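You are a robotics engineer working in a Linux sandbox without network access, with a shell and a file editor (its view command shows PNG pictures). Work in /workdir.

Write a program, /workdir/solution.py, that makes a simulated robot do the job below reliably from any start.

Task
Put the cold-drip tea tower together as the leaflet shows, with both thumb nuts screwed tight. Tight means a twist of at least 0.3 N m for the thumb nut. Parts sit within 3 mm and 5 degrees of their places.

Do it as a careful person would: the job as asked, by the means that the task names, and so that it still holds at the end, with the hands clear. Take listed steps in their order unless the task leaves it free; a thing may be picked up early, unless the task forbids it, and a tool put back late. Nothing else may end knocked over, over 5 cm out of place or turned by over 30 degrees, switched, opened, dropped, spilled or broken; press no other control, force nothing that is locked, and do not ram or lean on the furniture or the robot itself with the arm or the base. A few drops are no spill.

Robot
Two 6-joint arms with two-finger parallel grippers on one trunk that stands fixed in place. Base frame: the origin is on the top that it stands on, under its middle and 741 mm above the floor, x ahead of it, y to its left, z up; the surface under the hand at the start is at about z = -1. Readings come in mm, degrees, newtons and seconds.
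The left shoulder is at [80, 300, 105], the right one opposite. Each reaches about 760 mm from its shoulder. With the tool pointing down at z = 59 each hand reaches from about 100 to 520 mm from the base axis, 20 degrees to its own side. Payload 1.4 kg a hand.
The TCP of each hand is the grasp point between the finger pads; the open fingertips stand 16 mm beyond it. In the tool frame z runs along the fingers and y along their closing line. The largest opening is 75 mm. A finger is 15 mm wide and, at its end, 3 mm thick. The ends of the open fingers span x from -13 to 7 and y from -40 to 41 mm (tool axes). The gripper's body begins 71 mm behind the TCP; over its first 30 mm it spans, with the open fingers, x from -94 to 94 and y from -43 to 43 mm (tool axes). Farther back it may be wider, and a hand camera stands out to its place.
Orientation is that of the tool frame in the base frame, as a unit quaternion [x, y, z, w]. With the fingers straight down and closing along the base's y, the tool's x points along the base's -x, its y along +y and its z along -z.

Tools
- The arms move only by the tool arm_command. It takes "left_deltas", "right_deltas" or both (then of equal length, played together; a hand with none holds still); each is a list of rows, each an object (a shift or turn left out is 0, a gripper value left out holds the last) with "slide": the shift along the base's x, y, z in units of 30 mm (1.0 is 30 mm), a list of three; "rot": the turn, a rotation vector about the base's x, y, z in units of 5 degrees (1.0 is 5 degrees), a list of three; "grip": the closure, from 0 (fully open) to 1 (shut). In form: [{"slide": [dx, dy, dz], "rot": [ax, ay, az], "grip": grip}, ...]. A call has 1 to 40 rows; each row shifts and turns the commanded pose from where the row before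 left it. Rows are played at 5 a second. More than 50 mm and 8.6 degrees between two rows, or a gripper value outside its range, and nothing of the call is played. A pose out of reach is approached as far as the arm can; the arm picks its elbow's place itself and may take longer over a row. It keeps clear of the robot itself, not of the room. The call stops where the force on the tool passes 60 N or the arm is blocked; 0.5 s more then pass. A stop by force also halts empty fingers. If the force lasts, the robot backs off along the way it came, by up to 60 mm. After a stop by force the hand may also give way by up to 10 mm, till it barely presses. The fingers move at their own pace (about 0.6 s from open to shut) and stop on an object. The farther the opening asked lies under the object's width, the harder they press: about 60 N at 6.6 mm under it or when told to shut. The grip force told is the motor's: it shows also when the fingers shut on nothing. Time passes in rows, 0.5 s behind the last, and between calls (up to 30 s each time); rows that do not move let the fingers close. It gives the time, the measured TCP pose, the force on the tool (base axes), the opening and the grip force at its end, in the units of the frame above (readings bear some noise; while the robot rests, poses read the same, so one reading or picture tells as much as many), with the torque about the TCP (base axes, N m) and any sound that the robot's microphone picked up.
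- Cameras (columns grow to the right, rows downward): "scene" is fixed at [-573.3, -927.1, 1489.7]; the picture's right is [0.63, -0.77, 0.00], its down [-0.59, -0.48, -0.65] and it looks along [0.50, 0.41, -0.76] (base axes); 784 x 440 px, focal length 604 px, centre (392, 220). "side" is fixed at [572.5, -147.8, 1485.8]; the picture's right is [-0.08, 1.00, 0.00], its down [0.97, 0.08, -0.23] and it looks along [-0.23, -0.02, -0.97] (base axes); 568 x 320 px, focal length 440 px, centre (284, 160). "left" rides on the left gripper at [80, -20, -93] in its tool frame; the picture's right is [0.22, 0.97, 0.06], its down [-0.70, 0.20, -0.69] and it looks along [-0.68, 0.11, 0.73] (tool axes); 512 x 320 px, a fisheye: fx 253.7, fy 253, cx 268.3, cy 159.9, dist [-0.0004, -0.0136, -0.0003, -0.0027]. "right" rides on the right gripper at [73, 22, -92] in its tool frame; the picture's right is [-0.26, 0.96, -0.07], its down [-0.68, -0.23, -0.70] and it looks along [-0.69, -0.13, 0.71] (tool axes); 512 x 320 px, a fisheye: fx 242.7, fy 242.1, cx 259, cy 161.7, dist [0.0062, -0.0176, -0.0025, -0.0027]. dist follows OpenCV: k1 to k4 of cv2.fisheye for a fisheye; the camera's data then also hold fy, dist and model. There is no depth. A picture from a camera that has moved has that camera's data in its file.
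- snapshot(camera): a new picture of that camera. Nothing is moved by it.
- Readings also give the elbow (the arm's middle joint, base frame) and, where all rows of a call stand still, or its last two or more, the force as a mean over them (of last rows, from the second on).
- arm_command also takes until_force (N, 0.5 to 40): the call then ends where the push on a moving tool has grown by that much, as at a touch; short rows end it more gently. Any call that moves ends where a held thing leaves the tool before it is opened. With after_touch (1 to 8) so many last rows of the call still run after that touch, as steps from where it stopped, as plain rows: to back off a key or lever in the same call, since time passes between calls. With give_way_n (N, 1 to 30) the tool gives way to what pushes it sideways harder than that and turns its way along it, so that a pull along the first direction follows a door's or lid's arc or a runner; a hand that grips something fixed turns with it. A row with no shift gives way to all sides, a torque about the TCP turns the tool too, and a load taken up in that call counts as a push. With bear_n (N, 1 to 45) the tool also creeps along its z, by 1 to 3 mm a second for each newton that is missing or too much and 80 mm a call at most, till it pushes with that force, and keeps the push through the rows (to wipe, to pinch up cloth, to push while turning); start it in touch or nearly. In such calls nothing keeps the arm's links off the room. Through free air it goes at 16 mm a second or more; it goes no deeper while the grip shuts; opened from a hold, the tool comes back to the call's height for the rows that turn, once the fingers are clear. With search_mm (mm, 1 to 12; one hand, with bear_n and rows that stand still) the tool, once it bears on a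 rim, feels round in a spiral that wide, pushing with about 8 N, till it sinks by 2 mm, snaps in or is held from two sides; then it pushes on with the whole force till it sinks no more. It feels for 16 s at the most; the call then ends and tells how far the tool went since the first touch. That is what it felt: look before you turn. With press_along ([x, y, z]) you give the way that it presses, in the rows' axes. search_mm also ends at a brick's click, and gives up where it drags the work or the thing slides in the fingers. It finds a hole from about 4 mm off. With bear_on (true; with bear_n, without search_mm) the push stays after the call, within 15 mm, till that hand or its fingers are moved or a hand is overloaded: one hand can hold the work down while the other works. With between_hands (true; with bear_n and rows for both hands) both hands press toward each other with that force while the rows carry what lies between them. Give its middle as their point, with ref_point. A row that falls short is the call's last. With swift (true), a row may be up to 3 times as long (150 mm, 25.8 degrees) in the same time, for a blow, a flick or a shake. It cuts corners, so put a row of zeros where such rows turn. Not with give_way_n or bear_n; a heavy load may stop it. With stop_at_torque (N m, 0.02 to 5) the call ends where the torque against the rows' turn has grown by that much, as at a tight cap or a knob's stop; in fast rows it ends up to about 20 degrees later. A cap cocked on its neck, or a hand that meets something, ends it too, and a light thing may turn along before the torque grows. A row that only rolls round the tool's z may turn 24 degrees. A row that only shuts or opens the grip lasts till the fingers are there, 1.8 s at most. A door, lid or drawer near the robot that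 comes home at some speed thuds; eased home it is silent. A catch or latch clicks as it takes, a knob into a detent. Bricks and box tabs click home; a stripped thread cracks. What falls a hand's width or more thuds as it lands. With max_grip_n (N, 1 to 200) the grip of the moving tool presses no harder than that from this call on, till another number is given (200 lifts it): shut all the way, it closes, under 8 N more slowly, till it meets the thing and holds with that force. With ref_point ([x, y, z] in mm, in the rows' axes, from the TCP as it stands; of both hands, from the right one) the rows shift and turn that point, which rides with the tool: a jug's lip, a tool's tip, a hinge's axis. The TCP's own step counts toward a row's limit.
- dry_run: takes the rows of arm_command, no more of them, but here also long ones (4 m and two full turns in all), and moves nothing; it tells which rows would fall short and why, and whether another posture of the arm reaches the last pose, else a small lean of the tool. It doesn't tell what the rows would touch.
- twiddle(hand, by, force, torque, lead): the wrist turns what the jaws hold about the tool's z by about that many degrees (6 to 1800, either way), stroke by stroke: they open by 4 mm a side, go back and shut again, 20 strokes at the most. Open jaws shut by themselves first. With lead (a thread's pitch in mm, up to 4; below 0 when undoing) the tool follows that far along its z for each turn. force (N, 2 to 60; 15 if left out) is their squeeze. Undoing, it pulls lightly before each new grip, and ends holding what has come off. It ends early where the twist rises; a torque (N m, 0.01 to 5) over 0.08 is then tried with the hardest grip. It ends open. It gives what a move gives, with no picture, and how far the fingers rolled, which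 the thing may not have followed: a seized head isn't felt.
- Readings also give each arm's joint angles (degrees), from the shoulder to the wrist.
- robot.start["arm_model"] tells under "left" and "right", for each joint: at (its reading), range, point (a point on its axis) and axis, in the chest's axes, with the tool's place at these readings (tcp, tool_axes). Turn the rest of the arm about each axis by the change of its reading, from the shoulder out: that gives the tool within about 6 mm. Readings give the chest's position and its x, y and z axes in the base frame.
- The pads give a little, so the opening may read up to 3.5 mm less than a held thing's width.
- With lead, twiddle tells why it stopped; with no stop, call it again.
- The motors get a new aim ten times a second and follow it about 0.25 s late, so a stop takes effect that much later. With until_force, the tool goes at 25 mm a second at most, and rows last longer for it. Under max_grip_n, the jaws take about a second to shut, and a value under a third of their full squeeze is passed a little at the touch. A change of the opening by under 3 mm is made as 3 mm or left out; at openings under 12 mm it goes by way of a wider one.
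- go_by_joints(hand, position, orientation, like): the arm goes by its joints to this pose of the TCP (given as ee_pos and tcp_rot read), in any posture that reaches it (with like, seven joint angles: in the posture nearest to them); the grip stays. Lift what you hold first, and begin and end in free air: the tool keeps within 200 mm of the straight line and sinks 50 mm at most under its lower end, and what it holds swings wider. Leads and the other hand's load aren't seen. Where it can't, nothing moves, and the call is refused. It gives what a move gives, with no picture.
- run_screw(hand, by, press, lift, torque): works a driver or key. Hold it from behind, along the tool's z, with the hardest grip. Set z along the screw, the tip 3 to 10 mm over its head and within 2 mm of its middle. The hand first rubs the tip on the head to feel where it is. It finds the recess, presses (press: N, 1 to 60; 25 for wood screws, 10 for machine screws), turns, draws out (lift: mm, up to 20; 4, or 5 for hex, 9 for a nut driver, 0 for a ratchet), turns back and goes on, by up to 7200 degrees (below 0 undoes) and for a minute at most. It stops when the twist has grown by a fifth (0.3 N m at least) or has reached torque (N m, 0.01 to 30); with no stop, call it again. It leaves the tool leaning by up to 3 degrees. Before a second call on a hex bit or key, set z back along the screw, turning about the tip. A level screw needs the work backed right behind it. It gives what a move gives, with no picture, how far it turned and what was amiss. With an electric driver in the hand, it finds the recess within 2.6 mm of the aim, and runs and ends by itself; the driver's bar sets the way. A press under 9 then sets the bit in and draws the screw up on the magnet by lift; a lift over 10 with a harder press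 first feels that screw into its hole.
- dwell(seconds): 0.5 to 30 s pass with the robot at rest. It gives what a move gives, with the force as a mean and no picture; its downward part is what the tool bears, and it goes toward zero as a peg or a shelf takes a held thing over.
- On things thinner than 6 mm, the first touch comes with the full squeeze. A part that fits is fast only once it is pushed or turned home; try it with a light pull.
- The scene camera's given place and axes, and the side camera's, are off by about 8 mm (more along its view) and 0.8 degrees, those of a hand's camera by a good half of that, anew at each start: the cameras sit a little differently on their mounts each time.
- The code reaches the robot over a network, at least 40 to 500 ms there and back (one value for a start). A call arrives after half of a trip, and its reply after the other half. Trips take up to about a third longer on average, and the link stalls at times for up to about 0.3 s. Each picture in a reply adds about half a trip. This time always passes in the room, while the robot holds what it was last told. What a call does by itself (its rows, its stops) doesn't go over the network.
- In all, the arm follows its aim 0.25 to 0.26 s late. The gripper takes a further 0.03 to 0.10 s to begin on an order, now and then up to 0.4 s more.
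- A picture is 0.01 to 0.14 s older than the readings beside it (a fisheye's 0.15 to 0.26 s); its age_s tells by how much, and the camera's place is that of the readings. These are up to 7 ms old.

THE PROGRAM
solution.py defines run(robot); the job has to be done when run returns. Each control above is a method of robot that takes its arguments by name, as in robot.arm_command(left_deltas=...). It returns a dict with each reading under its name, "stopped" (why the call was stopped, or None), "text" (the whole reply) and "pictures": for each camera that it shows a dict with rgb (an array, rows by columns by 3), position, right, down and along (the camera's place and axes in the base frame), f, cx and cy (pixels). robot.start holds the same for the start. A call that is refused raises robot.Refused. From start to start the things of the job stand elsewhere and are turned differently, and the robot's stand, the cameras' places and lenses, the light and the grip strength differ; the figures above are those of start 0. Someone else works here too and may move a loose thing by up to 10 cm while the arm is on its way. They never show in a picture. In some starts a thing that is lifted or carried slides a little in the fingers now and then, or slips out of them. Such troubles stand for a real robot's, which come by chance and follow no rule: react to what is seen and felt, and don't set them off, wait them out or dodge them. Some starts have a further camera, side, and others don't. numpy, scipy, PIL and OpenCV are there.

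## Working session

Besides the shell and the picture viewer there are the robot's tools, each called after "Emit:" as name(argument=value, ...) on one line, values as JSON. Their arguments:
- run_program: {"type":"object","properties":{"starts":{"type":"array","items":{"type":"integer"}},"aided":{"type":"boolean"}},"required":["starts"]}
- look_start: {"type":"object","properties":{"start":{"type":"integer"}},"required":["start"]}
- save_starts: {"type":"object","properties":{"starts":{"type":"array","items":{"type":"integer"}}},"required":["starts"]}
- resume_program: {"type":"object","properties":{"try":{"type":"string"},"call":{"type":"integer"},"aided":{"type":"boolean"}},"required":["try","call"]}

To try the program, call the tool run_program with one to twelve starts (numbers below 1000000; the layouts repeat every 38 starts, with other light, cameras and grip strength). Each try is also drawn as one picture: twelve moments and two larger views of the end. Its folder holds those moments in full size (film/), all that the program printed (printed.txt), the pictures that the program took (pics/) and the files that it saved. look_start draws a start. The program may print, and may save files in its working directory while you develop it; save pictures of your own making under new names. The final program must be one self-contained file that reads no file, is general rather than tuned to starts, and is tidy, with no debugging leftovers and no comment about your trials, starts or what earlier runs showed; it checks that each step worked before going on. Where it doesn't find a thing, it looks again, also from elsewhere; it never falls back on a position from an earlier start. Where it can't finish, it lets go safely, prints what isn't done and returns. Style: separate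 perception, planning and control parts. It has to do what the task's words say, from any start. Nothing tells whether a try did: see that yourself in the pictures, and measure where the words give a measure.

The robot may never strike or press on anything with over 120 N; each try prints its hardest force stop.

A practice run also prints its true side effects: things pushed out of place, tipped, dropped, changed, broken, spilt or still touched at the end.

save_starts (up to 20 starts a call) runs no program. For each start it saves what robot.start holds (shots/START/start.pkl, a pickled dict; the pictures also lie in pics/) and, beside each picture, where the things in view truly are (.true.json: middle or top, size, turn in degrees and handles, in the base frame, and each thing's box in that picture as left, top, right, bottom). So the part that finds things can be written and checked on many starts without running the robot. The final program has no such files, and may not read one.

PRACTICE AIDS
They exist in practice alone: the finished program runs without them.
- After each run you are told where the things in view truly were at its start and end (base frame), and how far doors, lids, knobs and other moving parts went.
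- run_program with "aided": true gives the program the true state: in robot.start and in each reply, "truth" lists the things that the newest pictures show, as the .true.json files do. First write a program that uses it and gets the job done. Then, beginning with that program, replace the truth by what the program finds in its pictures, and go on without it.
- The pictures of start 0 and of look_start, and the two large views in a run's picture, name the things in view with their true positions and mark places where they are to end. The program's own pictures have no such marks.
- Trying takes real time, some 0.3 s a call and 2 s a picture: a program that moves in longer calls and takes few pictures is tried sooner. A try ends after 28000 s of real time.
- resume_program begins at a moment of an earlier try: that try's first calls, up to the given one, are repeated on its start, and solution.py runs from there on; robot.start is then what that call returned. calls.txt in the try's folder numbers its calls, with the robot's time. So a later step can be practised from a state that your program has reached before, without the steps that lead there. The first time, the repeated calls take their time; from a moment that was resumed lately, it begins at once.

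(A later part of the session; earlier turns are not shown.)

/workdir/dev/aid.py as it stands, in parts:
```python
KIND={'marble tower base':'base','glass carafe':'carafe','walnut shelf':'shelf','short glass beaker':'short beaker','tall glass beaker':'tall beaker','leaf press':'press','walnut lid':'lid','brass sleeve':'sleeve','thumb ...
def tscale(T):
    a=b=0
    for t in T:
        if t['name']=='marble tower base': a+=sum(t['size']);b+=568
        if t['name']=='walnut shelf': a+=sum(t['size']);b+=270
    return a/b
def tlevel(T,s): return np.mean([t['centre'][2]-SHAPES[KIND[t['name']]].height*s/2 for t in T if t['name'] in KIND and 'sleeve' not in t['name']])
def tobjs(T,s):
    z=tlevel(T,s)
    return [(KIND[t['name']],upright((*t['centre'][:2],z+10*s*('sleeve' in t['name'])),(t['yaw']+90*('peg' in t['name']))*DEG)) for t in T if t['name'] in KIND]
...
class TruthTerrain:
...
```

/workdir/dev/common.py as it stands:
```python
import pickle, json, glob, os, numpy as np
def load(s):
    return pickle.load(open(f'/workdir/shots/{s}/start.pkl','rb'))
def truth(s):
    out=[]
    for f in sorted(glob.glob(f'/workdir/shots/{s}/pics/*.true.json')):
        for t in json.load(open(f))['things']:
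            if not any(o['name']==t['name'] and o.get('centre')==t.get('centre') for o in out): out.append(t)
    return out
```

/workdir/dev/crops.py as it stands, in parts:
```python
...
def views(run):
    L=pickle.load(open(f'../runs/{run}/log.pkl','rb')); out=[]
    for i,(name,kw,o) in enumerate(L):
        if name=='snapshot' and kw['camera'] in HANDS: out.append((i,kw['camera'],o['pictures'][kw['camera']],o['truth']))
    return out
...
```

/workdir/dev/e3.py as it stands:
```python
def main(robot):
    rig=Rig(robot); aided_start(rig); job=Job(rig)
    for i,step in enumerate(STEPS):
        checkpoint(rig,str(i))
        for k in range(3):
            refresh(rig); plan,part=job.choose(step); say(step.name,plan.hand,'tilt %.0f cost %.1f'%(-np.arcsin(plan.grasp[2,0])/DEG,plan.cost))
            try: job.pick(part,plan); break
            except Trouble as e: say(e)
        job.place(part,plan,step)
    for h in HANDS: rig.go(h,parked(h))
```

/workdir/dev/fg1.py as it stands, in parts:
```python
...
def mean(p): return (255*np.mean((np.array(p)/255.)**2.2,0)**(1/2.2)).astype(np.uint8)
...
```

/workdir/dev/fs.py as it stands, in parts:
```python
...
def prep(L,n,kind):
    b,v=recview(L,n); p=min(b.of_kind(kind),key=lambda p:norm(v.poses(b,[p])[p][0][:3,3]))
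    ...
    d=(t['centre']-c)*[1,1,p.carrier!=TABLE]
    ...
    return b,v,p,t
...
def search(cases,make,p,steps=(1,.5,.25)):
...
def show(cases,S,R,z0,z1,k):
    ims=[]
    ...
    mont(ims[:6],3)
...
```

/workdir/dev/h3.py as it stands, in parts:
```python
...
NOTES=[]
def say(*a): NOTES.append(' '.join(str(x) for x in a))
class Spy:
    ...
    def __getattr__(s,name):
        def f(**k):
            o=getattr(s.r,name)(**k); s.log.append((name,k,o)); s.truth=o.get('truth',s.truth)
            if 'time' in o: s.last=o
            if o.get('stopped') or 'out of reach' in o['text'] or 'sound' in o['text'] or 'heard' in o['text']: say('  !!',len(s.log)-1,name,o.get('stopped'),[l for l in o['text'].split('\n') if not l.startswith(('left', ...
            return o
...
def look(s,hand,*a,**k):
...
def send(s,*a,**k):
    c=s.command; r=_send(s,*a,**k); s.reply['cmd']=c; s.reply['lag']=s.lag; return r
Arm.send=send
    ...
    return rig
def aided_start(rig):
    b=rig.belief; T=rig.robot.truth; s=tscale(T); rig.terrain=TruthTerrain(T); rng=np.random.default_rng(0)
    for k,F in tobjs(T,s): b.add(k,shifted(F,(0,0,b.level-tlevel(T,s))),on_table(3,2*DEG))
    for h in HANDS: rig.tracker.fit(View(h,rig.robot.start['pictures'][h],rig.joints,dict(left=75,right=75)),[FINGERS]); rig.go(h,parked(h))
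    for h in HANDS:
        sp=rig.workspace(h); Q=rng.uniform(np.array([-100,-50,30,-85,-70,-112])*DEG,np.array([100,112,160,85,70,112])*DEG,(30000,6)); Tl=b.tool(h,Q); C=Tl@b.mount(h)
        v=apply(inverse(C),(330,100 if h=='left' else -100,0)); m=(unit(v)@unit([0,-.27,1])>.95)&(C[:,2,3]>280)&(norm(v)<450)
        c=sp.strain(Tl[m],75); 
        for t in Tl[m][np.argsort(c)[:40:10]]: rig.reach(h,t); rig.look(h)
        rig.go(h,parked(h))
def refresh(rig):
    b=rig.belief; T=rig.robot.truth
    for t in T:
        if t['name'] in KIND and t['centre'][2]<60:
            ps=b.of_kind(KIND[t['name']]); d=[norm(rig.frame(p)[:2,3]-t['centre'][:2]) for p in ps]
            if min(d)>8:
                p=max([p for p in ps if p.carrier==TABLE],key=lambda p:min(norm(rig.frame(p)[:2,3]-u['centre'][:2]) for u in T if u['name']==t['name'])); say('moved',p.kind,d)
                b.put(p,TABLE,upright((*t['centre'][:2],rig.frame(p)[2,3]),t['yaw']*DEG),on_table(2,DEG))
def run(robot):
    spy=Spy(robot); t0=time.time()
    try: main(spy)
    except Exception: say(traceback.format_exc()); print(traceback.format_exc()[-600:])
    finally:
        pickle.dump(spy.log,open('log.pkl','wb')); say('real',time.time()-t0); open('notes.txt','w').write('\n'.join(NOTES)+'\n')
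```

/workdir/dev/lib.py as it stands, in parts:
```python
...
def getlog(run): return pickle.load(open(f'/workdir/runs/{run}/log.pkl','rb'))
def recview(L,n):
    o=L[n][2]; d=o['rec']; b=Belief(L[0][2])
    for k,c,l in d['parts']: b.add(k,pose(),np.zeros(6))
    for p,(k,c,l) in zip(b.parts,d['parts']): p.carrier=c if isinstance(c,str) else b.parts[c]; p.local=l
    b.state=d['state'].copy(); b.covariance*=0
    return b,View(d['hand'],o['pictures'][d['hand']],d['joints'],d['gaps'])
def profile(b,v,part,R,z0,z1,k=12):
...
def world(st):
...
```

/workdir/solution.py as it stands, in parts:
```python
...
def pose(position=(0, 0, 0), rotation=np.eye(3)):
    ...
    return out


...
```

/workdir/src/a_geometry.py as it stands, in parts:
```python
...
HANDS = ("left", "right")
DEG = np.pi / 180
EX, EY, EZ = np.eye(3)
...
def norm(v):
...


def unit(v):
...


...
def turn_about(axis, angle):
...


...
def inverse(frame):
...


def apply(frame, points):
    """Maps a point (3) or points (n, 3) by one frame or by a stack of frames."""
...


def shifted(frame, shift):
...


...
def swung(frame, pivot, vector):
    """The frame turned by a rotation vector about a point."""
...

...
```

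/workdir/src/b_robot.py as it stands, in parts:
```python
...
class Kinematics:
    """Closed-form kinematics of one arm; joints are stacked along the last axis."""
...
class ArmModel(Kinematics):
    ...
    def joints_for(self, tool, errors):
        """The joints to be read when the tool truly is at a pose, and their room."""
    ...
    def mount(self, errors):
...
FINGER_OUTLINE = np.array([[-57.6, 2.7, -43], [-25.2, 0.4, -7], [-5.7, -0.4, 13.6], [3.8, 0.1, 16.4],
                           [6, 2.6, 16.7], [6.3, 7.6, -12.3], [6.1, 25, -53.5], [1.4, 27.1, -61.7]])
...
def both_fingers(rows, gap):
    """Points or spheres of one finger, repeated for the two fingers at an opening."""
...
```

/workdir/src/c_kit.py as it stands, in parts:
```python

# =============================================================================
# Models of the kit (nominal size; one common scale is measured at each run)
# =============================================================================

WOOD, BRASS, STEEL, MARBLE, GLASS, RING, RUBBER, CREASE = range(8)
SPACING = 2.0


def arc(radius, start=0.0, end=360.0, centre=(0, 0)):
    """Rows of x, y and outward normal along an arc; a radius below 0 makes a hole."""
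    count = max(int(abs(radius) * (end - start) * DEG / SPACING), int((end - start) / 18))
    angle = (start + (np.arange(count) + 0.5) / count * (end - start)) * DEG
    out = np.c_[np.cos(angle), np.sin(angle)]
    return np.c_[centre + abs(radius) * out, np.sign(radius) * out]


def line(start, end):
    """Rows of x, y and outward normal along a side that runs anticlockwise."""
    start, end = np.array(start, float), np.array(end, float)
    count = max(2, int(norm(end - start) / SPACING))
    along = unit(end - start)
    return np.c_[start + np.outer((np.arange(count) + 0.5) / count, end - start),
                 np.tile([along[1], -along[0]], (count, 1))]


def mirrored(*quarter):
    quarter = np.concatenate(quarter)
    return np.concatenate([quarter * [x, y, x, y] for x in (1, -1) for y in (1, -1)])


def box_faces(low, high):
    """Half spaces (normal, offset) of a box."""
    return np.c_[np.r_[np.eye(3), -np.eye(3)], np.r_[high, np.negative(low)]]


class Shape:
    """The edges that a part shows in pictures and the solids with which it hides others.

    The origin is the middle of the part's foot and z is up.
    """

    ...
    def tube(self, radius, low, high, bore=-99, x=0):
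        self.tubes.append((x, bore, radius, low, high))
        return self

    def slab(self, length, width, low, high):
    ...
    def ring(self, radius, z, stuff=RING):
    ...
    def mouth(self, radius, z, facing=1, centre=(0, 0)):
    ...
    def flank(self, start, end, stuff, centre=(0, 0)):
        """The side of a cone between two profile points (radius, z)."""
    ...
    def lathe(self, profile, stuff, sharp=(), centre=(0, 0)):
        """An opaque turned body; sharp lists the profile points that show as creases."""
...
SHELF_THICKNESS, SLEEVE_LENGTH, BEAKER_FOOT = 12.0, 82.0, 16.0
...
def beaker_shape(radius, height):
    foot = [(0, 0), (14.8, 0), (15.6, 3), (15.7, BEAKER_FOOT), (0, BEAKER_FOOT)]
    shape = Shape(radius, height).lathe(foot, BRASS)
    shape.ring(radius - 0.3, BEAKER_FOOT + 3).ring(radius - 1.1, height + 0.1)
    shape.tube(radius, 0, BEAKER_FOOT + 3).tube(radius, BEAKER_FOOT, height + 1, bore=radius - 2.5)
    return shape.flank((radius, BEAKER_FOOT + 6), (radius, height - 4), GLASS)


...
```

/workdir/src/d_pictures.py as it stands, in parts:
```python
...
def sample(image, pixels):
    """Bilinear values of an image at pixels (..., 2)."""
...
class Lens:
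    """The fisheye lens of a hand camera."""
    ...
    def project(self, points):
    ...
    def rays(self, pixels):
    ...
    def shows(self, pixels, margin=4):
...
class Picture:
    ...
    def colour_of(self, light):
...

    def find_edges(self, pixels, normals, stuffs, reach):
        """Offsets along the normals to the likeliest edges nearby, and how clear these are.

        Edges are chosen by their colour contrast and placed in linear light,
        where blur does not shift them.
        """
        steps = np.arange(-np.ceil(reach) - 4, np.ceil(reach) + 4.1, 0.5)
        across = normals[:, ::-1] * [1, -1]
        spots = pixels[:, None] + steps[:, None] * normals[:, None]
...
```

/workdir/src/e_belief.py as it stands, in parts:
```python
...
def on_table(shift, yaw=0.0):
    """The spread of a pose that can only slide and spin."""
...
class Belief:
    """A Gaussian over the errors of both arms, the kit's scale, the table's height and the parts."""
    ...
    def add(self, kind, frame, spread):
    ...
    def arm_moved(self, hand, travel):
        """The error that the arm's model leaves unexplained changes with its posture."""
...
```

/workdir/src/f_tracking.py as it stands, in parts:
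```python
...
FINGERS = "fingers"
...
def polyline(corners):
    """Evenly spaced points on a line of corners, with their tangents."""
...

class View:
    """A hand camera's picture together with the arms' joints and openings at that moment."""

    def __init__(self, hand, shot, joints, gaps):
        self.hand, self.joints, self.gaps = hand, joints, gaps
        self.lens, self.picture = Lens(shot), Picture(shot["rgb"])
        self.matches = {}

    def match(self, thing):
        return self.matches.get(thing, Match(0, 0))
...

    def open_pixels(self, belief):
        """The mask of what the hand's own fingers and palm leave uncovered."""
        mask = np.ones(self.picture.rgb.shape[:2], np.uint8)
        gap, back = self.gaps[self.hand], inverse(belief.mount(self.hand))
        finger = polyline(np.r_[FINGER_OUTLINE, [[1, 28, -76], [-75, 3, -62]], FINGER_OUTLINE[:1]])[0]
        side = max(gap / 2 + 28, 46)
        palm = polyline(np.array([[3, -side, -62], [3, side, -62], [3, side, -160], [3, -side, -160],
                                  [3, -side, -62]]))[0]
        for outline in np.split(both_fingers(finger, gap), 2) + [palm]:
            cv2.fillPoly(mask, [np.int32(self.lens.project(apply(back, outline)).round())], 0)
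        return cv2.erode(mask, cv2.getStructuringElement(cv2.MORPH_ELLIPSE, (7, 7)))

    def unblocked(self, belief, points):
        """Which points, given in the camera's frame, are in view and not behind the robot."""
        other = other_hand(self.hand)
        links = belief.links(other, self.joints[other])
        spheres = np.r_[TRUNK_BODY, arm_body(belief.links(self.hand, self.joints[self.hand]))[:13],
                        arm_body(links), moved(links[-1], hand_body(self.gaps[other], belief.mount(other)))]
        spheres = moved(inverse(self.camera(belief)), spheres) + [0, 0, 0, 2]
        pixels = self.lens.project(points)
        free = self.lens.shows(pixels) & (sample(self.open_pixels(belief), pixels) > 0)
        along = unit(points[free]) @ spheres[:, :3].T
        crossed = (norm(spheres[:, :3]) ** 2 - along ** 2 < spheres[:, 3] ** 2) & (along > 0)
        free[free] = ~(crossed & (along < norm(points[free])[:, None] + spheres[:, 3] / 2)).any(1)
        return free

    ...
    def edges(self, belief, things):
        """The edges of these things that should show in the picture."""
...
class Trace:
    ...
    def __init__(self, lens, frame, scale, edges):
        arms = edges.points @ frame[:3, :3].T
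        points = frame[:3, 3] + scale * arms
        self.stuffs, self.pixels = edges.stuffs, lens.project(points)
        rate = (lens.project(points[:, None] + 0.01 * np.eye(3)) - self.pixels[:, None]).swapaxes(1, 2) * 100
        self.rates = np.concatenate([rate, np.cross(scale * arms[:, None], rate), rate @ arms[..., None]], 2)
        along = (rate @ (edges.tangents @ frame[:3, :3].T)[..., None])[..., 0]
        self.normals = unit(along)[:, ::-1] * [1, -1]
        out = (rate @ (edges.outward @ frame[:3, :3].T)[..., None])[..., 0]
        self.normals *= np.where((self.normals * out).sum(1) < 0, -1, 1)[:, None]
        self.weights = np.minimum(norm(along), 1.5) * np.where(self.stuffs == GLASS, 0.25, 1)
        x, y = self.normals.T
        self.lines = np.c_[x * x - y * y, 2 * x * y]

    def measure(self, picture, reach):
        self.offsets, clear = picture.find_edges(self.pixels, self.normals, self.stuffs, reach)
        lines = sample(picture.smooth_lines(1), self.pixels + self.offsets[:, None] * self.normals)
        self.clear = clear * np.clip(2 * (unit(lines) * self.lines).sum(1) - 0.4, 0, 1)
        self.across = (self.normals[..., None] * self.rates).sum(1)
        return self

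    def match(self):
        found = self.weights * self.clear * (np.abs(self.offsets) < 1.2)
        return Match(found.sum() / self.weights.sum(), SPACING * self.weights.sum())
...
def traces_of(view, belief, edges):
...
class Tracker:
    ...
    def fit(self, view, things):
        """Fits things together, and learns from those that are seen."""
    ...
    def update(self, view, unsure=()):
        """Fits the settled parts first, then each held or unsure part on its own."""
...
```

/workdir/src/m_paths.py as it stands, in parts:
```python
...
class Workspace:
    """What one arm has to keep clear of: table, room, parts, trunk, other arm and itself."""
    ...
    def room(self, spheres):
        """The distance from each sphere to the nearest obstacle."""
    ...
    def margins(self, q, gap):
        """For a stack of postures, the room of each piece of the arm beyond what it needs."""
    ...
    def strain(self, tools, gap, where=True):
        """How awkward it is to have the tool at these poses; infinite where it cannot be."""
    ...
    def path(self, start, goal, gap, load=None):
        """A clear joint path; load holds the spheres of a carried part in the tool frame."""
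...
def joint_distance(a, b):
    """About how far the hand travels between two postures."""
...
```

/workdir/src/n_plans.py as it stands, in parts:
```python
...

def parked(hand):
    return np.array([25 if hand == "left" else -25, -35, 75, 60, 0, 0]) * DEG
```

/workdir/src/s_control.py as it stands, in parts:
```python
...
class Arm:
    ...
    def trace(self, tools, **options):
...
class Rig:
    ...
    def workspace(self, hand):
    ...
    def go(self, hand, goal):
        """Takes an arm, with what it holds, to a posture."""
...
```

View /workdir/tmp/a.png

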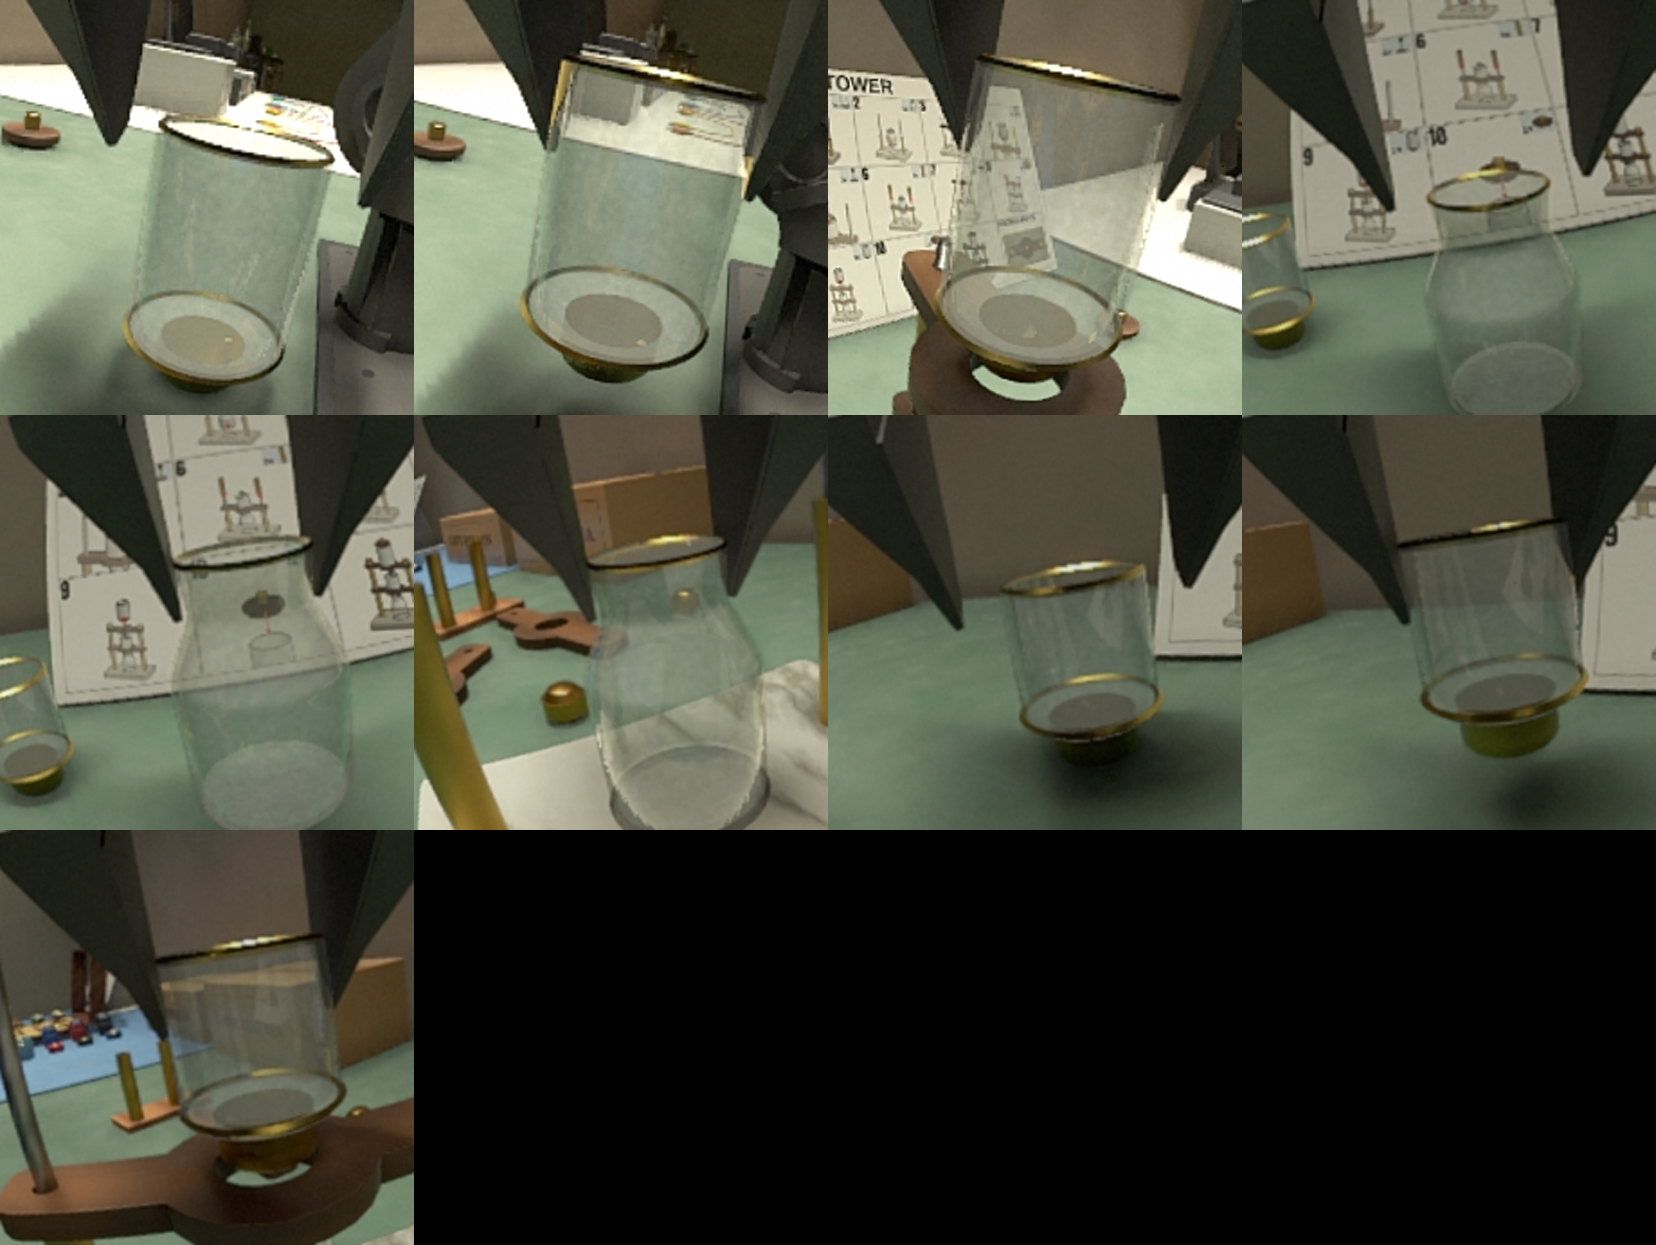

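```bash
cd /workdir && python - <<'E'
s=open('src/d_pictures.py').read()
a=s.index('    def find_edges')
s=s[:a]+'''    def find_edges(self, pixels, normals, widths, reach):
        """Offsets along the normals to the likeliest edges nearby, and how clear these are.

        An edge with a width is a wire, which shows as two opposite steps.  Edges are
        chosen by their colour contrast and placed in linear light, where blur does
        not shift them.
        """
        steps = np.arange(-np.ceil(reach) - 3, np.ceil(reach) + 3.1, 0.5)
        across, wire = normals[:, None, ::-1] * [1, -1], widths[:, None] > 0
        half = wire * np.maximum(widths[:, None] / 2, 1)
        spots = pixels[:, None] + np.array([steps - half, steps + half])[..., None] * normals[:, None]
        light = sum(sample(self.light, spots + k * across) for k in (-1.3, 0, 1.3)) / 3

        def response(profiles):
            first, second = (profiles[:, :, 4:] - profiles[:, :, :-4]) / 4
            second = np.where(wire[..., None], -second, second)
            return first + second, first - second

        steps, rows = steps[2:-2], np.arange(len(pixels))[:, None]
        change, lopsided = response(self.colour_of(light))
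        golden = wire * 0.25 * (change[..., 1] + change[..., 2])
        strength = np.maximum(norm(change) - 0.6 * norm(lopsided) + golden, 0)
        merit = (np.sqrt(strength) * np.exp(-0.7 * (steps / reach) ** 2)
                 * (strength == ndimage.maximum_filter1d(strength, 3)))
        best = merit[:, 3:-3].argmax(1)[:, None] + 3
        height = (strength * (merit > 0))[rows, best][:, 0]
        wanted = change[rows, best] @ self.MIX / (light.mean(0)[rows, best + 2] + 0.005)
        signal = (response(light)[0] * wanted).sum(2)
        best = best + signal[rows, best + np.arange(-2, 3)].argmax(1)[:, None] - 2
        left, middle, right = signal[rows, best + np.arange(-1, 2)].T
        fine = 0.25 * (left - right) / np.minimum(left - 2 * middle + right, -1e-9)
        clear = height ** 3 / (height ** 3 + (2.5 * self.grain + 0.006) ** 3)
        return steps[best[:, 0]] + np.clip(fine, -0.3, 0.3), clear * np.where(np.abs(fine) < 0.3, 1, 0.3)
'''
open('src/d_pictures.py','w').write(s)
s=open('src/f_tracking.py').read()
s=s.replace('''        x, y = self.normals.T
        self.lines = np.c_[x * x - y * y, 2 * x * y]
''','''        self.across = (self.normals[..., None] * self.rates).sum(1)
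        self.widths = WIRE * norm(self.across[:, :3]) * (self.stuffs == RING)
        x, y = self.normals.T
        self.lines = np.c_[x * x - y * y, 2 * x * y]
''').replace('self.normals, self.stuffs, reach)','self.normals, self.widths, reach)').replace('''        self.across = (self.normals[..., None] * self.rates).sum(1)
        return self
''','''        return self
''')
open('src/f_tracking.py','w').write(s)
s=open('src/c_kit.py').read().replace('SPACING = 2.0','SPACING, WIRE = 2.0, 2.4'); open('src/c_kit.py','w').write(s)
E
cd dev; cat > fs2.py <<'E'
from fs import *
def beaker(R,H):
  def make(p):
    r0,r1,rd,zd,ra,za,rb,zb,rg=p
    s=Shape(R,H).lathe([(0,0),(r0,0),(r1,3),(r1,14)],BRASS).mouth(rd,zd).ring(ra,za).ring(rb,zb)
    return s.flank((rg,22),(rg,H-4),GLASS)
  return make
def carafe(p):
    ra,za,rb,zb,r,z1,rn,z2=p
    return Shape(28.5,88).ring(ra,za).ring(rb,zb,GLASS).flank((r,5),(r,z1-2),GLASS).flank((r,z1),(rn,z2),GLASS).flank((rn,z2+2),(rn+1.5,85),GLASS)
L=getlog('016_start1'); c=[prep(L,n,'tall beaker') for n in (606,608,610,617,619,625,627,629)]; m=beaker(29,94); p=search(c,m,[14.8,15.6,15.7,17,28.7,18,27.9,94,29],(.7,.35)); show(c,m(p),36,-18,100,4); os.rename('../tmp/a.png','../tmp/b.png')
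L=getlog('009_start1'); c=[prep(L,n,'short beaker') for n in (82,84,92,94,99,101,103)]; m=beaker(25,66); p=search(c,m,[14.8,15.6,15.7,17,24.7,18,23.9,66,25],(.7,.35)); show(c,m(p),36,-18,100,4); os.rename('../tmp/a.png','../tmp/c.png')
c=[prep(L,n,'carafe') for n in (20,22,27,29,34,37,39,42)]; m=carafe; p=search(c,m,[20.2,88,27.9,1.7,28.5,50,18.7,70],(.7,.35)); show(c,m(p),36,-18,100,4)
cv2.imwrite('../tmp/a.png',np.hstack([cv2.imread('../tmp/%s.png'%k)[:,288:] for k in 'bca']))
E
time python fs2.py
```

```text
0.7 [14.8 16.3 15.7 15.6 28.7 18.7 27.9 94.  29. ] 0.6591837228210761
0.35 [14.1 16.3 15.7 15.6 28.7 18.7 27.9 94.  29. ] 0.6828214677249639
84% [ 0.4  -0.4   0.33] 0.0 0
79% [ 0.03 -0.61  0.37] 0.0 0
70% [ 0.09 -0.24  0.38] 0.0 0
81% [-0.1   0.74  1.72] 0.4 1
56% [ 1.62 -1.39  0.16] 3.0 2
77% [0.39 0.25 1.47] 1.1 0
79% [-0.36  0.08  1.85] 0.2 1
80% [-0.38 -0.13  1.08] 1.0 0Traceback (most recent call last):
  File "/workdir/dev/fs2.py", line 12, in <module>
    L=getlog('009_start1'); c=[prep(L,n,'short beaker') for n in (82,84,92,94,99,101,103)]; m=beaker(25,66); p=search(c,m,[14.8,15.6,15.7,17,24.7,18,23.9,66,25],(.7,.35)); show(c,m(p),36,-18,100,4); os.rename('../tmp/a.png','../tmp/c.png')
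                               ~~~~^^^^^^^^^^^^^^^^^^^^
  File "/workdir/dev/fs.py", line 9, in prep
    b,v=recview(L,n); p=min(b.of_kind(kind),key=lambda p:norm(v.poses(b,[p])[p][0][:3,3]))
        ~~~~~~~^^^^^
  File "/workdir/dev/lib.py", line 12, in recview
    o=L[n][2]; d=o['rec']; b=Belief(L[0][2])
                 ~^^^^^^^
KeyError: 'rec'

real	0m40.389s
user	0m39.137s
sys	0m2.017s
```

View /workdir/tmp/a.png

```text
The path /workdir/tmp/a.png does not exist. Please provide a valid path.
```

```bash
cd /workdir && python - <<'E'
s=open('src/c_kit.py').read()
s=s.replace('''    foot = [(0, 0), (14.8, 0), (15.6, 3), (15.7, BEAKER_FOOT), (0, BEAKER_FOOT)]
    shape = Shape(radius, height).lathe(foot, BRASS)
    shape.ring(radius - 0.3, BEAKER_FOOT + 3)''','''    foot = [(0, 0), (14.4, 0), (15.9, 3), (15.8, BEAKER_FOOT), (0, BEAKER_FOOT)]
    shape = Shape(radius, height).lathe(foot, BRASS, (3,))
    shape.ring(radius - 0.3, BEAKER_FOOT + 2.7)''')
open('src/c_kit.py','w').write(s)
s=open('src/f_tracking.py').read()
a=s.index('    def open_pixels'); b=s.index('    def unblocked')
s=s[:a]+s[b:]
s=s.replace('''class View:
''','''def past_the_hand(lens, mount, gap, points):
    """Which points, given in the camera's frame, are in the picture and not behind fingers or palm."""
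    mask = np.ones(lens.size[::-1], np.uint8)
    finger = polyline(np.r_[FINGER_OUTLINE, [[1, 28, -76], [-75, 3, -62]], FINGER_OUTLINE[:1]])[0]
    side = max(gap / 2 + 28, 46)
    palm = polyline(np.array([[3, -side, -62], [3, side, -62], [3, side, -160], [3, -side, -160],
                              [3, -side, -62]]))[0]
    for outline in np.split(both_fingers(finger, gap), 2) + [palm]:
        cv2.fillPoly(mask, [np.int32(lens.project(apply(inverse(mount), outline)).round())], 0)
    mask = cv2.erode(mask, cv2.getStructuringElement(cv2.MORPH_ELLIPSE, (7, 7)))
    pixels = lens.project(points)
    return lens.shows(pixels) & (sample(mask, pixels) > 0)


class View:
''').replace('''        pixels = self.lens.project(points)
        free = self.lens.shows(pixels) & (sample(self.open_pixels(belief), pixels) > 0)
''','''        free = past_the_hand(self.lens, belief.mount(self.hand), self.gaps[self.hand], points)
''')
open('src/f_tracking.py','w').write(s)
open('src/h_terrain.py','w').write('''

# =============================================================================
# Perception: where the table is bare
# =============================================================================

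def grid(low, high, step):
    """Points (x, y, 0) in rows along x."""
    x, y = np.meshgrid(*(np.arange(a, b + step / 2, step) for a, b in zip(low, high)))
    return np.dstack([x, y, 0 * x])


class Terrain:
    """The room as a height map: whatever is not known to be bare table may be a tall thing."""

    CELL, TALLEST, SLOPE = 8.0, 295.0, 2.2
    CELLS = grid((-80, -1000), (960, 1000), CELL)

    def __init__(self, bare=False, wall=260.0):
        feet = np.min([norm(self.CELLS - Kinematics(hand).foot) for hand in HANDS], 0)
        bare = bare | (self.CELLS[..., 0] < 20) | (feet < 115) | (norm(self.CELLS) < 80)
        inside, outside = (ndimage.distance_transform_edt(mask) for mask in (~bare, bare))
        self.side, self.wall = np.float32(self.CELL * (outside - inside)), wall

    def beside(self, points):
        """The level distance from points to the end of the bare table."""
        return sample(self.side, (points - self.CELLS[0, 0])[..., :2] / self.CELL)

    def distance(self, points):
        side, z = self.beside(points), points[:, 2]
        return np.max([side, (z - self.wall + self.SLOPE * side) / np.hypot(1, self.SLOPE), z - self.TALLEST], 0)
''')
s=open('src/n_plans.py').read()
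a=s.index('def parked'); s=s[:a].rstrip()+'\n'; open('src/n_plans.py','w').write(s)
open('src/o_viewpoints.py','w').write('''

# =============================================================================
# Planning: where to look from
# =============================================================================

def parked(hand):
    return np.array([25 if hand == "left" else -25, -35, 75, 60, 0, 0]) * DEG


def rising(belief, hand, q):
    """Tool poses that take a hand straight up and, near the top, tip it forward about its camera."""
    tool = belief.tool(hand, q)
    eye, axis = (tool @ belief.mount(hand))[:3, 3], turn_about(EZ, q[0]) @ -EY
    return np.array([shifted(swung(tool, eye, axis * np.interp(z, [240, 360], [0, 55 * DEG])), (z - eye[2]) * EZ)
                     for z in np.linspace(eye[2], 360, 16)[1:]])


def view_quality(rays):
    """How well a spot on the table shows at the end of a ray from a camera."""
    distance = norm(rays)
    return np.minimum(350 / distance, 1) ** 2 * np.clip(-2 * rays[..., 2] / distance, 0, 1)


def next_viewpoint(space, lens, arm, spots, views, rng):
    """The posture that best shows the spots on the table that the views so far show least."""
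    belief, hand = space.belief, space.hand
    q = rng.uniform(np.array([-110, -50, 20, -82, -72, -110]) * DEG,
                    np.array([110, 50, 150, 82, 72, 110]) * DEG, (15000, 6))
    tools = belief.tool(hand, q)
    cameras = tools @ belief.mount(hand)
    eyes = cameras[:, :3, 3]
    usable = (cameras[:, 2, :3] @ unit([0, -0.3, 1]) < -0.6) & (np.abs(eyes - (270, 0, 390)) < (250, 520, 170)).all(1)
    usable = np.flatnonzero(usable & np.isfinite(space.strain(tools, arm.gap, usable)))
    usable = usable[space.margins(q[usable], arm.gap)[:, :3].min(1) > 25]
    q, cameras, eyes = q[usable], cameras[usable], eyes[usable]
    need, fresh = np.ones(len(spots)), np.exp(-joint_distance(q, arm.joints) / 4000)
    for view in views:
        camera = view.camera(belief)
        need *= 1 - 0.7 * view.unblocked(belief, apply(inverse(camera), spots)) * view_quality(spots - camera[:3, 3])
        fresh *= np.minimum(norm(eyes - camera[:3, 3]) / 110, 1)
    shown = past_the_hand(lens, belief.mount(hand), arm.gap, apply(inverse(cameras), spots))
    gain = fresh * ((shown * view_quality(spots - eyes[:, None])) @ need)
    return q[gain.argmax()], gain.max()
''')
s=open('dev/h3.py').read()
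s=s.replace('''o=getattr(s.r,name)(**k); s.log.append((name,k,o)); s.truth''','''o=getattr(s.r,name)(**k); c=dict(o); c['pictures']={}
            if name=='snapshot':
                os.makedirs('rgb',exist_ok=True); h=k['camera']; cv2.imwrite('rgb/%04d.png'%len(s.log),o['pictures'][h]['rgb'][...,::-1]); c['pictures'][h]={**o['pictures'][h],'rgb':os.path.abspath('rgb/%04d.png'%len(s.log))}
            s.log.append((name,k,c)); s.truth''')
s=s.replace("s.reply['cmd']=c; s.reply['lag']=s.lag;","s.robot.log[-1][2].update(cmd=c,lag=s.lag);")
s=s.replace("def say(*a): NOTES.append(' '.join(str(x) for x in a))","def say(*a): open('notes.txt','a').write(' '.join(str(x) for x in a)+'\\n')").replace("; open('notes.txt','w').write('\\n'.join(NOTES)+'\\n')","")
a=s.index('def aided_start'); b=s.index('def refresh')
s=s[:a]+'''def aided_start(rig,n=8):
    b=rig.belief; T=rig.robot.truth; s=tscale(T); rig.terrain=Terrain(); rng=np.random.default_rng(0); views=[]; lens={}
    for h in HANDS:
        v=View(h,rig.robot.start['pictures'][h],rig.joints,dict(left=75,right=75)); lens[h]=v.lens; rig.tracker.fit(v,[FINGERS]); a=rig.arms[h]
        a.trace(rising(b,h,a.joints),until_force=25); rig.go(h,parked(h))
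    S=grid((30,-690),(660,720),45).reshape(-1,3)
    for h in HANDS:
        own=[]
        for i in range(n):
            q,g=next_viewpoint(rig.workspace(h),lens[h],rig.arms[h],S[S[:,1]*(1 if h=='left' else -1)>-200],own,rng); rig.go(h,q); own.append(rig.look(h))
        views+=own; rig.go(h,parked(h))
    for k,F in tobjs(T,s): b.add(k,shifted(F,(0,0,b.level-tlevel(T,s))),on_table(3,2*DEG))
    for v in sorted(views,key=lambda v:-sum(t.weights.sum() for t in traces_of(v,b,v.edges(b,b.parts)).values())):
        b.arm_moved(v.hand,500); rig.tracker.update(v); say('  survey',v.hand[0],' '.join('%s%d'%(getattr(k,'kind','F')[:3],100*m.share) for k,m in v.matches.items()))
    say('scale',b.scale,s,'level',b.level,tlevel(T,s)); rig.terrain=TruthTerrain(T)
'''+s[b:]
open('dev/h3.py','w').write(s)
s=open('dev/lib.py').read()
s=s.replace("    return b,View(d['hand'],o['pictures'][d['hand']]","    shot=dict(o['pictures'][d['hand']])\n    if isinstance(shot['rgb'],str): shot['rgb']=np.ascontiguousarray(cv2.imread(shot['rgb'])[...,::-1])\n    return b,View(d['hand'],shot")
open('dev/lib.py','w').write(s)
E
cd dev; cat > p3.py <<'E'
from lib import *
for st in range(38):
    s0,T,b,ter=world(st); J={h:b.models[h].rest_joints for h in HANDS}; line='%2d'%st; ter=TruthTerrain([t for t in T if t['name']!='leaflet']); e=Belief(s0)
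    for h in HANDS:
        R=rising(b,h,J[h]); q,room=b.joints_for(h,R); sp=Workspace(b,ter,h,J); m=(sp.margins(np.r_[[J[h]],q],75)+sp.NEEDED)[:,:4].min(1)
        P=Workspace(e,Terrain(),h,J).path(q[-1],parked(h),75)
        m2=min((sp.margins(np.linspace(a,c,30),75)+sp.NEEDED)[:,:4].min() for a,c in zip(P,P[1:])) if P else -99
        line+=' | room %3.0f clear %3.0f min %3.0f end %s path %s %3.0f'%(room.min()/DEG,m[0],m.min(),R[-1,:3,3].round(),P and len(P),m2); J[h]=parked(h)
    print(line)
class A: gap=75
S=grid((30,-690),(660,720),45).reshape(-1,3); rng=np.random.default_rng(0)
for h in HANDS:
    V=[]; A.joints=parked(h); sp=Workspace(e,Terrain(),h,J)
    for i in range(8):
        t=time.time(); q,g=next_viewpoint(sp,Lens(s0['pictures'][h]),A,S[S[:,1]*(1 if h=='left' else -1)>-200],V,rng); t1=time.time(); P=sp.path(A.joints,q,75); A.joints=q
        V.append(View(h,s0['pictures'][h],{**J,h:q},dict(left=75,right=75))); print(h,(q/DEG).round(),'%.0f'%g,V[-1].camera(e)[:3,3].round(),P and len(P),'%.1f %.1f'%(t1-t,time.time()-t1))
E
python p3.py
```

```text
 0 | room   1 clear  33 min  33 end [440. 297. 370.] path 2 144 | room   0 clear  48 min  48 end [ 442. -298.  368.] path 2 144
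 1 | room   0 clear  41 min  41 end [440. 297. 373.] path 2 149 | room   2 clear  31 min  31 end [ 441. -297.  371.] path 2 149
 2 | room   1 clear  92 min  92 end [441. 297. 368.] path 2 145 | room   7 clear  68 min  68 end [ 266. -532.  367.] path 2 147
 3 | room   7 clear 118 min 118 end [184. 582. 357.] path 2 140 | room   1 clear 116 min 116 end [ 441. -297.  371.] path 2 146
 4 | room   2 clear  30 min  30 end [442. 297. 373.] path 2 149 | room   1 clear  73 min  73 end [ 439. -298.  376.] path 2 149
 5 | room   0 clear  36 min  36 end [442. 297. 369.] path 2 149 | room   2 clear  34 min  34 end [ 441. -297.  373.] path 2 149
 6 | room   0 clear  63 min  63 end [438. 297. 374.] path 2 146 | room   1 clear  48 min  48 end [ 440. -297.  372.] path 2 146
 7 | room   1 clear  75 min  75 end [442. 297. 370.] path 2 153 | room   2 clear  69 min  69 end [ 442. -298.  372.] path 2 153
 8 | room   1 clear  37 min  37 end [440. 297. 374.] path 2 147 | room   6 clear  13 min  13 end [ 348. -298.  375.] path 2 147
 9 | room   1 clear  73 min  73 end [441. 297. 372.] path 2 144 | room   2 clear  30 min  30 end [ 441. -298.  374.] path 2 144
10 | room   1 clear  69 min  69 end [441. 298. 371.] path 2 153 | room   0 clear  62 min  62 end [ 438. -297.  374.] path 2 153
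11 | room   2 clear   3 min   3 end [442. 297. 372.] path 2 145 | room   2 clear 116 min 116 end [ 442. -297.  373.] path 2 145
12 | room   1 clear  91 min  91 end [441. 297. 370.] path 2 151 | room   0 clear  73 min  73 end [ 440. -297.  371.] path 2 151
13 | room   1 clear 118 min 118 end [441. 298. 372.] path 2 144 | room   1 clear  43 min  43 end [ 439. -297.  377.] path 2 144
14 | room  -0 clear  27 min  27 end [438. 297. 373.] path 2 150 | room   1 clear 121 min 121 end [ 439. -298.  374.] path 2 150
15 | room   0 clear  84 min  84 end [439. 297. 369.] path 2 153 | room   2 clear  29 min  29 end [ 440. -297.  374.] path 2 153
16 | room   1 clear  39 min  39 end [443. 297. 367.] path 2 150 | room   1 clear  73 min  73 end [ 438. -297.  375.] path 2 150
17 | room   1 clear  79 min  79 end [441. 297. 370.] path 2 151 | room   0 clear  33 min  33 end [ 437. -297.  374.] path 2 151
18 | room   2 clear 112 min 112 end [442. 297. 369.] path 2 151 | room   1 clear  70 min  70 end [ 438. -297.  376.] path 2 151
19 | room   1 clear  58 min  58 end [441. 297. 370.] path 2 146 | room   2 clear 117 min 117 end [ 443. -297.  370.] path 2 146
20 | room   2 clear  45 min  45 end [442. 300. 370.] path 2  68 | room   1 clear 119 min 119 end [ 440. -297.  375.] path 2 148
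21 | room   2 clear  75 min  75 end [441. 297. 374.] path 2 148 | room   1 clear 119 min 119 end [ 439. -297.  373.] path 2 148
22 | room   1 clear  55 min  55 end [439. 297. 375.] path 2 147 | room   0 clear  44 min  44 end [ 440. -297.  371.] path 2 147
23 | room   1 clear  70 min  70 end [442. 297. 369.] path 2 146 | room  -0 clear  39 min  39 end [ 440. -297.  369.] path 2 146
24 | room   2 clear  85 min  85 end [440. 297. 376.] path 2 144 | room  -0 clear  46 min  46 end [ 438. -297.  372.] path 2 144
25 | room   2 clear  66 min  66 end [442. 297. 370.] path 2 146 | room   1 clear 117 min 117 end [ 439. -297.  374.] path 2 146
26 | room   1 clear 110 min 110 end [442. 297. 369.] path 2 146 | room   1 clear  30 min  30 end [ 438. -297.  376.] path 2 146
27 | room   1 clear  82 min  82 end [441. 297. 372.] path 2 152 | room   0 clear  57 min  57 end [ 439. -298.  373.] path 2 152
28 | room   0 clear  21 min  21 end [443. 297. 368.] path 2 145 | room   1 clear  30 min  30 end [ 439. -297.  376.] path 2 145
29 | room  -0 clear  44 min  44 end [439. 297. 370.] path 2 152 | room   1 clear  37 min  37 end [ 440. -297.  374.] path 2 152
30 | room   2 clear  63 min  63 end [440. 297. 375.] path 2 146 | room   1 clear  52 min  52 end [ 438. -297.  376.] path 2 146
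31 | room   2 clear  79 min  79 end [442. 297. 372.] path 2 148 | room   2 clear  53 min  53 end [ 442. -297.  372.] path 2 148
32 | room   1 clear  46 min  46 end [439. 297. 375.] path 2 153 | room   0 clear  50 min  50 end [ 439. -298.  372.] path 2 153
33 | room   2 clear  85 min  85 end [443. 297. 369.] path 2 153 | room   0 clear 118 min 118 end [ 438. -297.  375.] path 2 153
34 | room   1 clear  61 min  61 end [438. 297. 376.] path 2 153 | room   0 clear  59 min  59 end [ 436. -298.  376.] path 2 153
35 | room   1 clear  85 min  85 end [441. 297. 370.] path 2 147 | room   2 clear  33 min  33 end [ 441. -297.  374.] path 2 147
36 | room   1 clear 120 min 120 end [439. 297. 373.] path 2 147 | room   2 clear  69 min  69 end [ 441. -297.  375.] path 2 147
37 | room   1 clear  41 min  41 end [438. 297. 376.] path 2 151 | room   1 clear  45 min  45 end [ 439. -298.  376.] path 2 151
left [-22. -24.  81.  72.  34. -94.] 52 [138. 109. 500.] 2 0.2 0.0
left [  -9.   -9.   77.   68.   20. -103.] 55 [313. 115. 465.] 2 0.2 0.0
left [ 33. -17.  83.  79.  37. -88.] 45 [284. 274. 475.] 2 0.2 0.0
left [  60.  -26.   79.   77.   -4. -104.] 31 [260. 421. 470.] 2 0.2 0.0
left [103. -13.  76.  80.  64. -77.] 21 [145. 455. 520.] 7 0.2 0.1
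left [  21.    8.   44.   77.   33. -103.] 18 [376. 272. 553.] 2 0.2 0.0
left [  -2.  -21.   73.   77.   34. -108.] 22 [214. 155. 543.] 2 0.2 0.0
left [ 38. -34.  88.  77.  41. -80.] 14 [195. 225. 476.] 2 0.2 0.0
right [  9.   4.  60.  80. -28.  93.] 62 [ 324. -108.  482.] 2 0.1 0.0
right [  5. -26.  78.  79. -19. 107.] 52 [ 216. -152.  512.] 2 0.1 0.0
right [-45.   3.  58.  80. -11.  94.] 40 [ 379. -424.  460.] 2 0.2 0.0
right [-29. -17.  86.  57. -23.  95.] 28 [ 341. -293.  467.] 2 0.2 0.0
right [ 26.  -9.  76.  78. -35.  91.] 24 [198. -67. 478.] 2 0.2 0.0
right [-40. -22.  77.  73. -41.  80.] 16 [ 241. -265.  509.] 2 0.2 0.0
right [-10.   1.  52.  80. -18.  64.] 11 [ 314. -203.  463.] 2 0.2 0.0
right [-79. -12.  73.  81. -55. 105.] 15 [ 220. -476.  550.] 2 0.2 0.0
```

```bash
cd /workdir && python - <<'E'
s=open('src/o_viewpoints.py').read().replace('350 / distance','300 / distance').replace('np.array([110, 50, 150, 82, 72, 110]) * DEG, (15000, 6))','np.array([110, 70, 150, 82, 72, 110]) * DEG, (20000, 6))'); open('src/o_viewpoints.py','w').write(s)
s=open('dev/h3.py').read()
a=s.index("    for h in HANDS:\n        own=[]"); b=s.index('def refresh')
s=s[:a]+'''    for phase in (0,1):
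        for h in HANDS:
            for i in range(5):
                q,g=next_viewpoint(rig.workspace(h),lens[h],rig.arms[h],S[S[:,1]*(1 if h=='left' else -1)>-200+150*phase],[v for v in views if v.hand==h],rng); rig.go(h,q); views.append(rig.look(h))
            rig.go(h,parked(h))
        if phase: break
        for k,F in tobjs(T,s): b.add(k,shifted(F,(0,0,b.level-tlevel(T,s))),on_table(3,2*DEG))
        for v in sorted(views,key=lambda v:-sum(t.weights.sum() for t in traces_of(v,b,v.edges(b,b.parts)).values())):
            b.arm_moved(v.hand,500); rig.tracker.update(v); say('  survey',v.hand[0],' '.join('%s%d'%(getattr(k,'kind','F')[:3],100*m.share) for k,m in v.matches.items()))
        rig.terrain=TruthTerrain(T); S=S[rig.terrain.distance(S+[0,0,20])>0]; ys=[t['centre'][1] for t in T if t['name'] in KIND]; S=S[(S[:,1]>min(ys)-150)&(S[:,1]<max(ys)+150)]
        rig.terrain.b+=[(pose(),np.array([2000,2000,105])),(pose((-650,-max(ys)-500,0)),np.array([500,400,290])),(pose((-650,-min(ys)+500,0)),np.array([500,400,290]))]
    say('scale',b.scale,s,'level',b.level,tlevel(T,s)); rig.terrain=TruthTerrain(T)
'''+s[b:]
open('dev/h3.py','w').write(s)
E
cat src/*.py dev/aid.py dev/h3.py dev/e3.py > solution.py; free -m
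```

```text
               total        used        free      shared  buff/cache   available
Mem:            3984         340        3414          13         450        3644
Swap:              0           0           0
```

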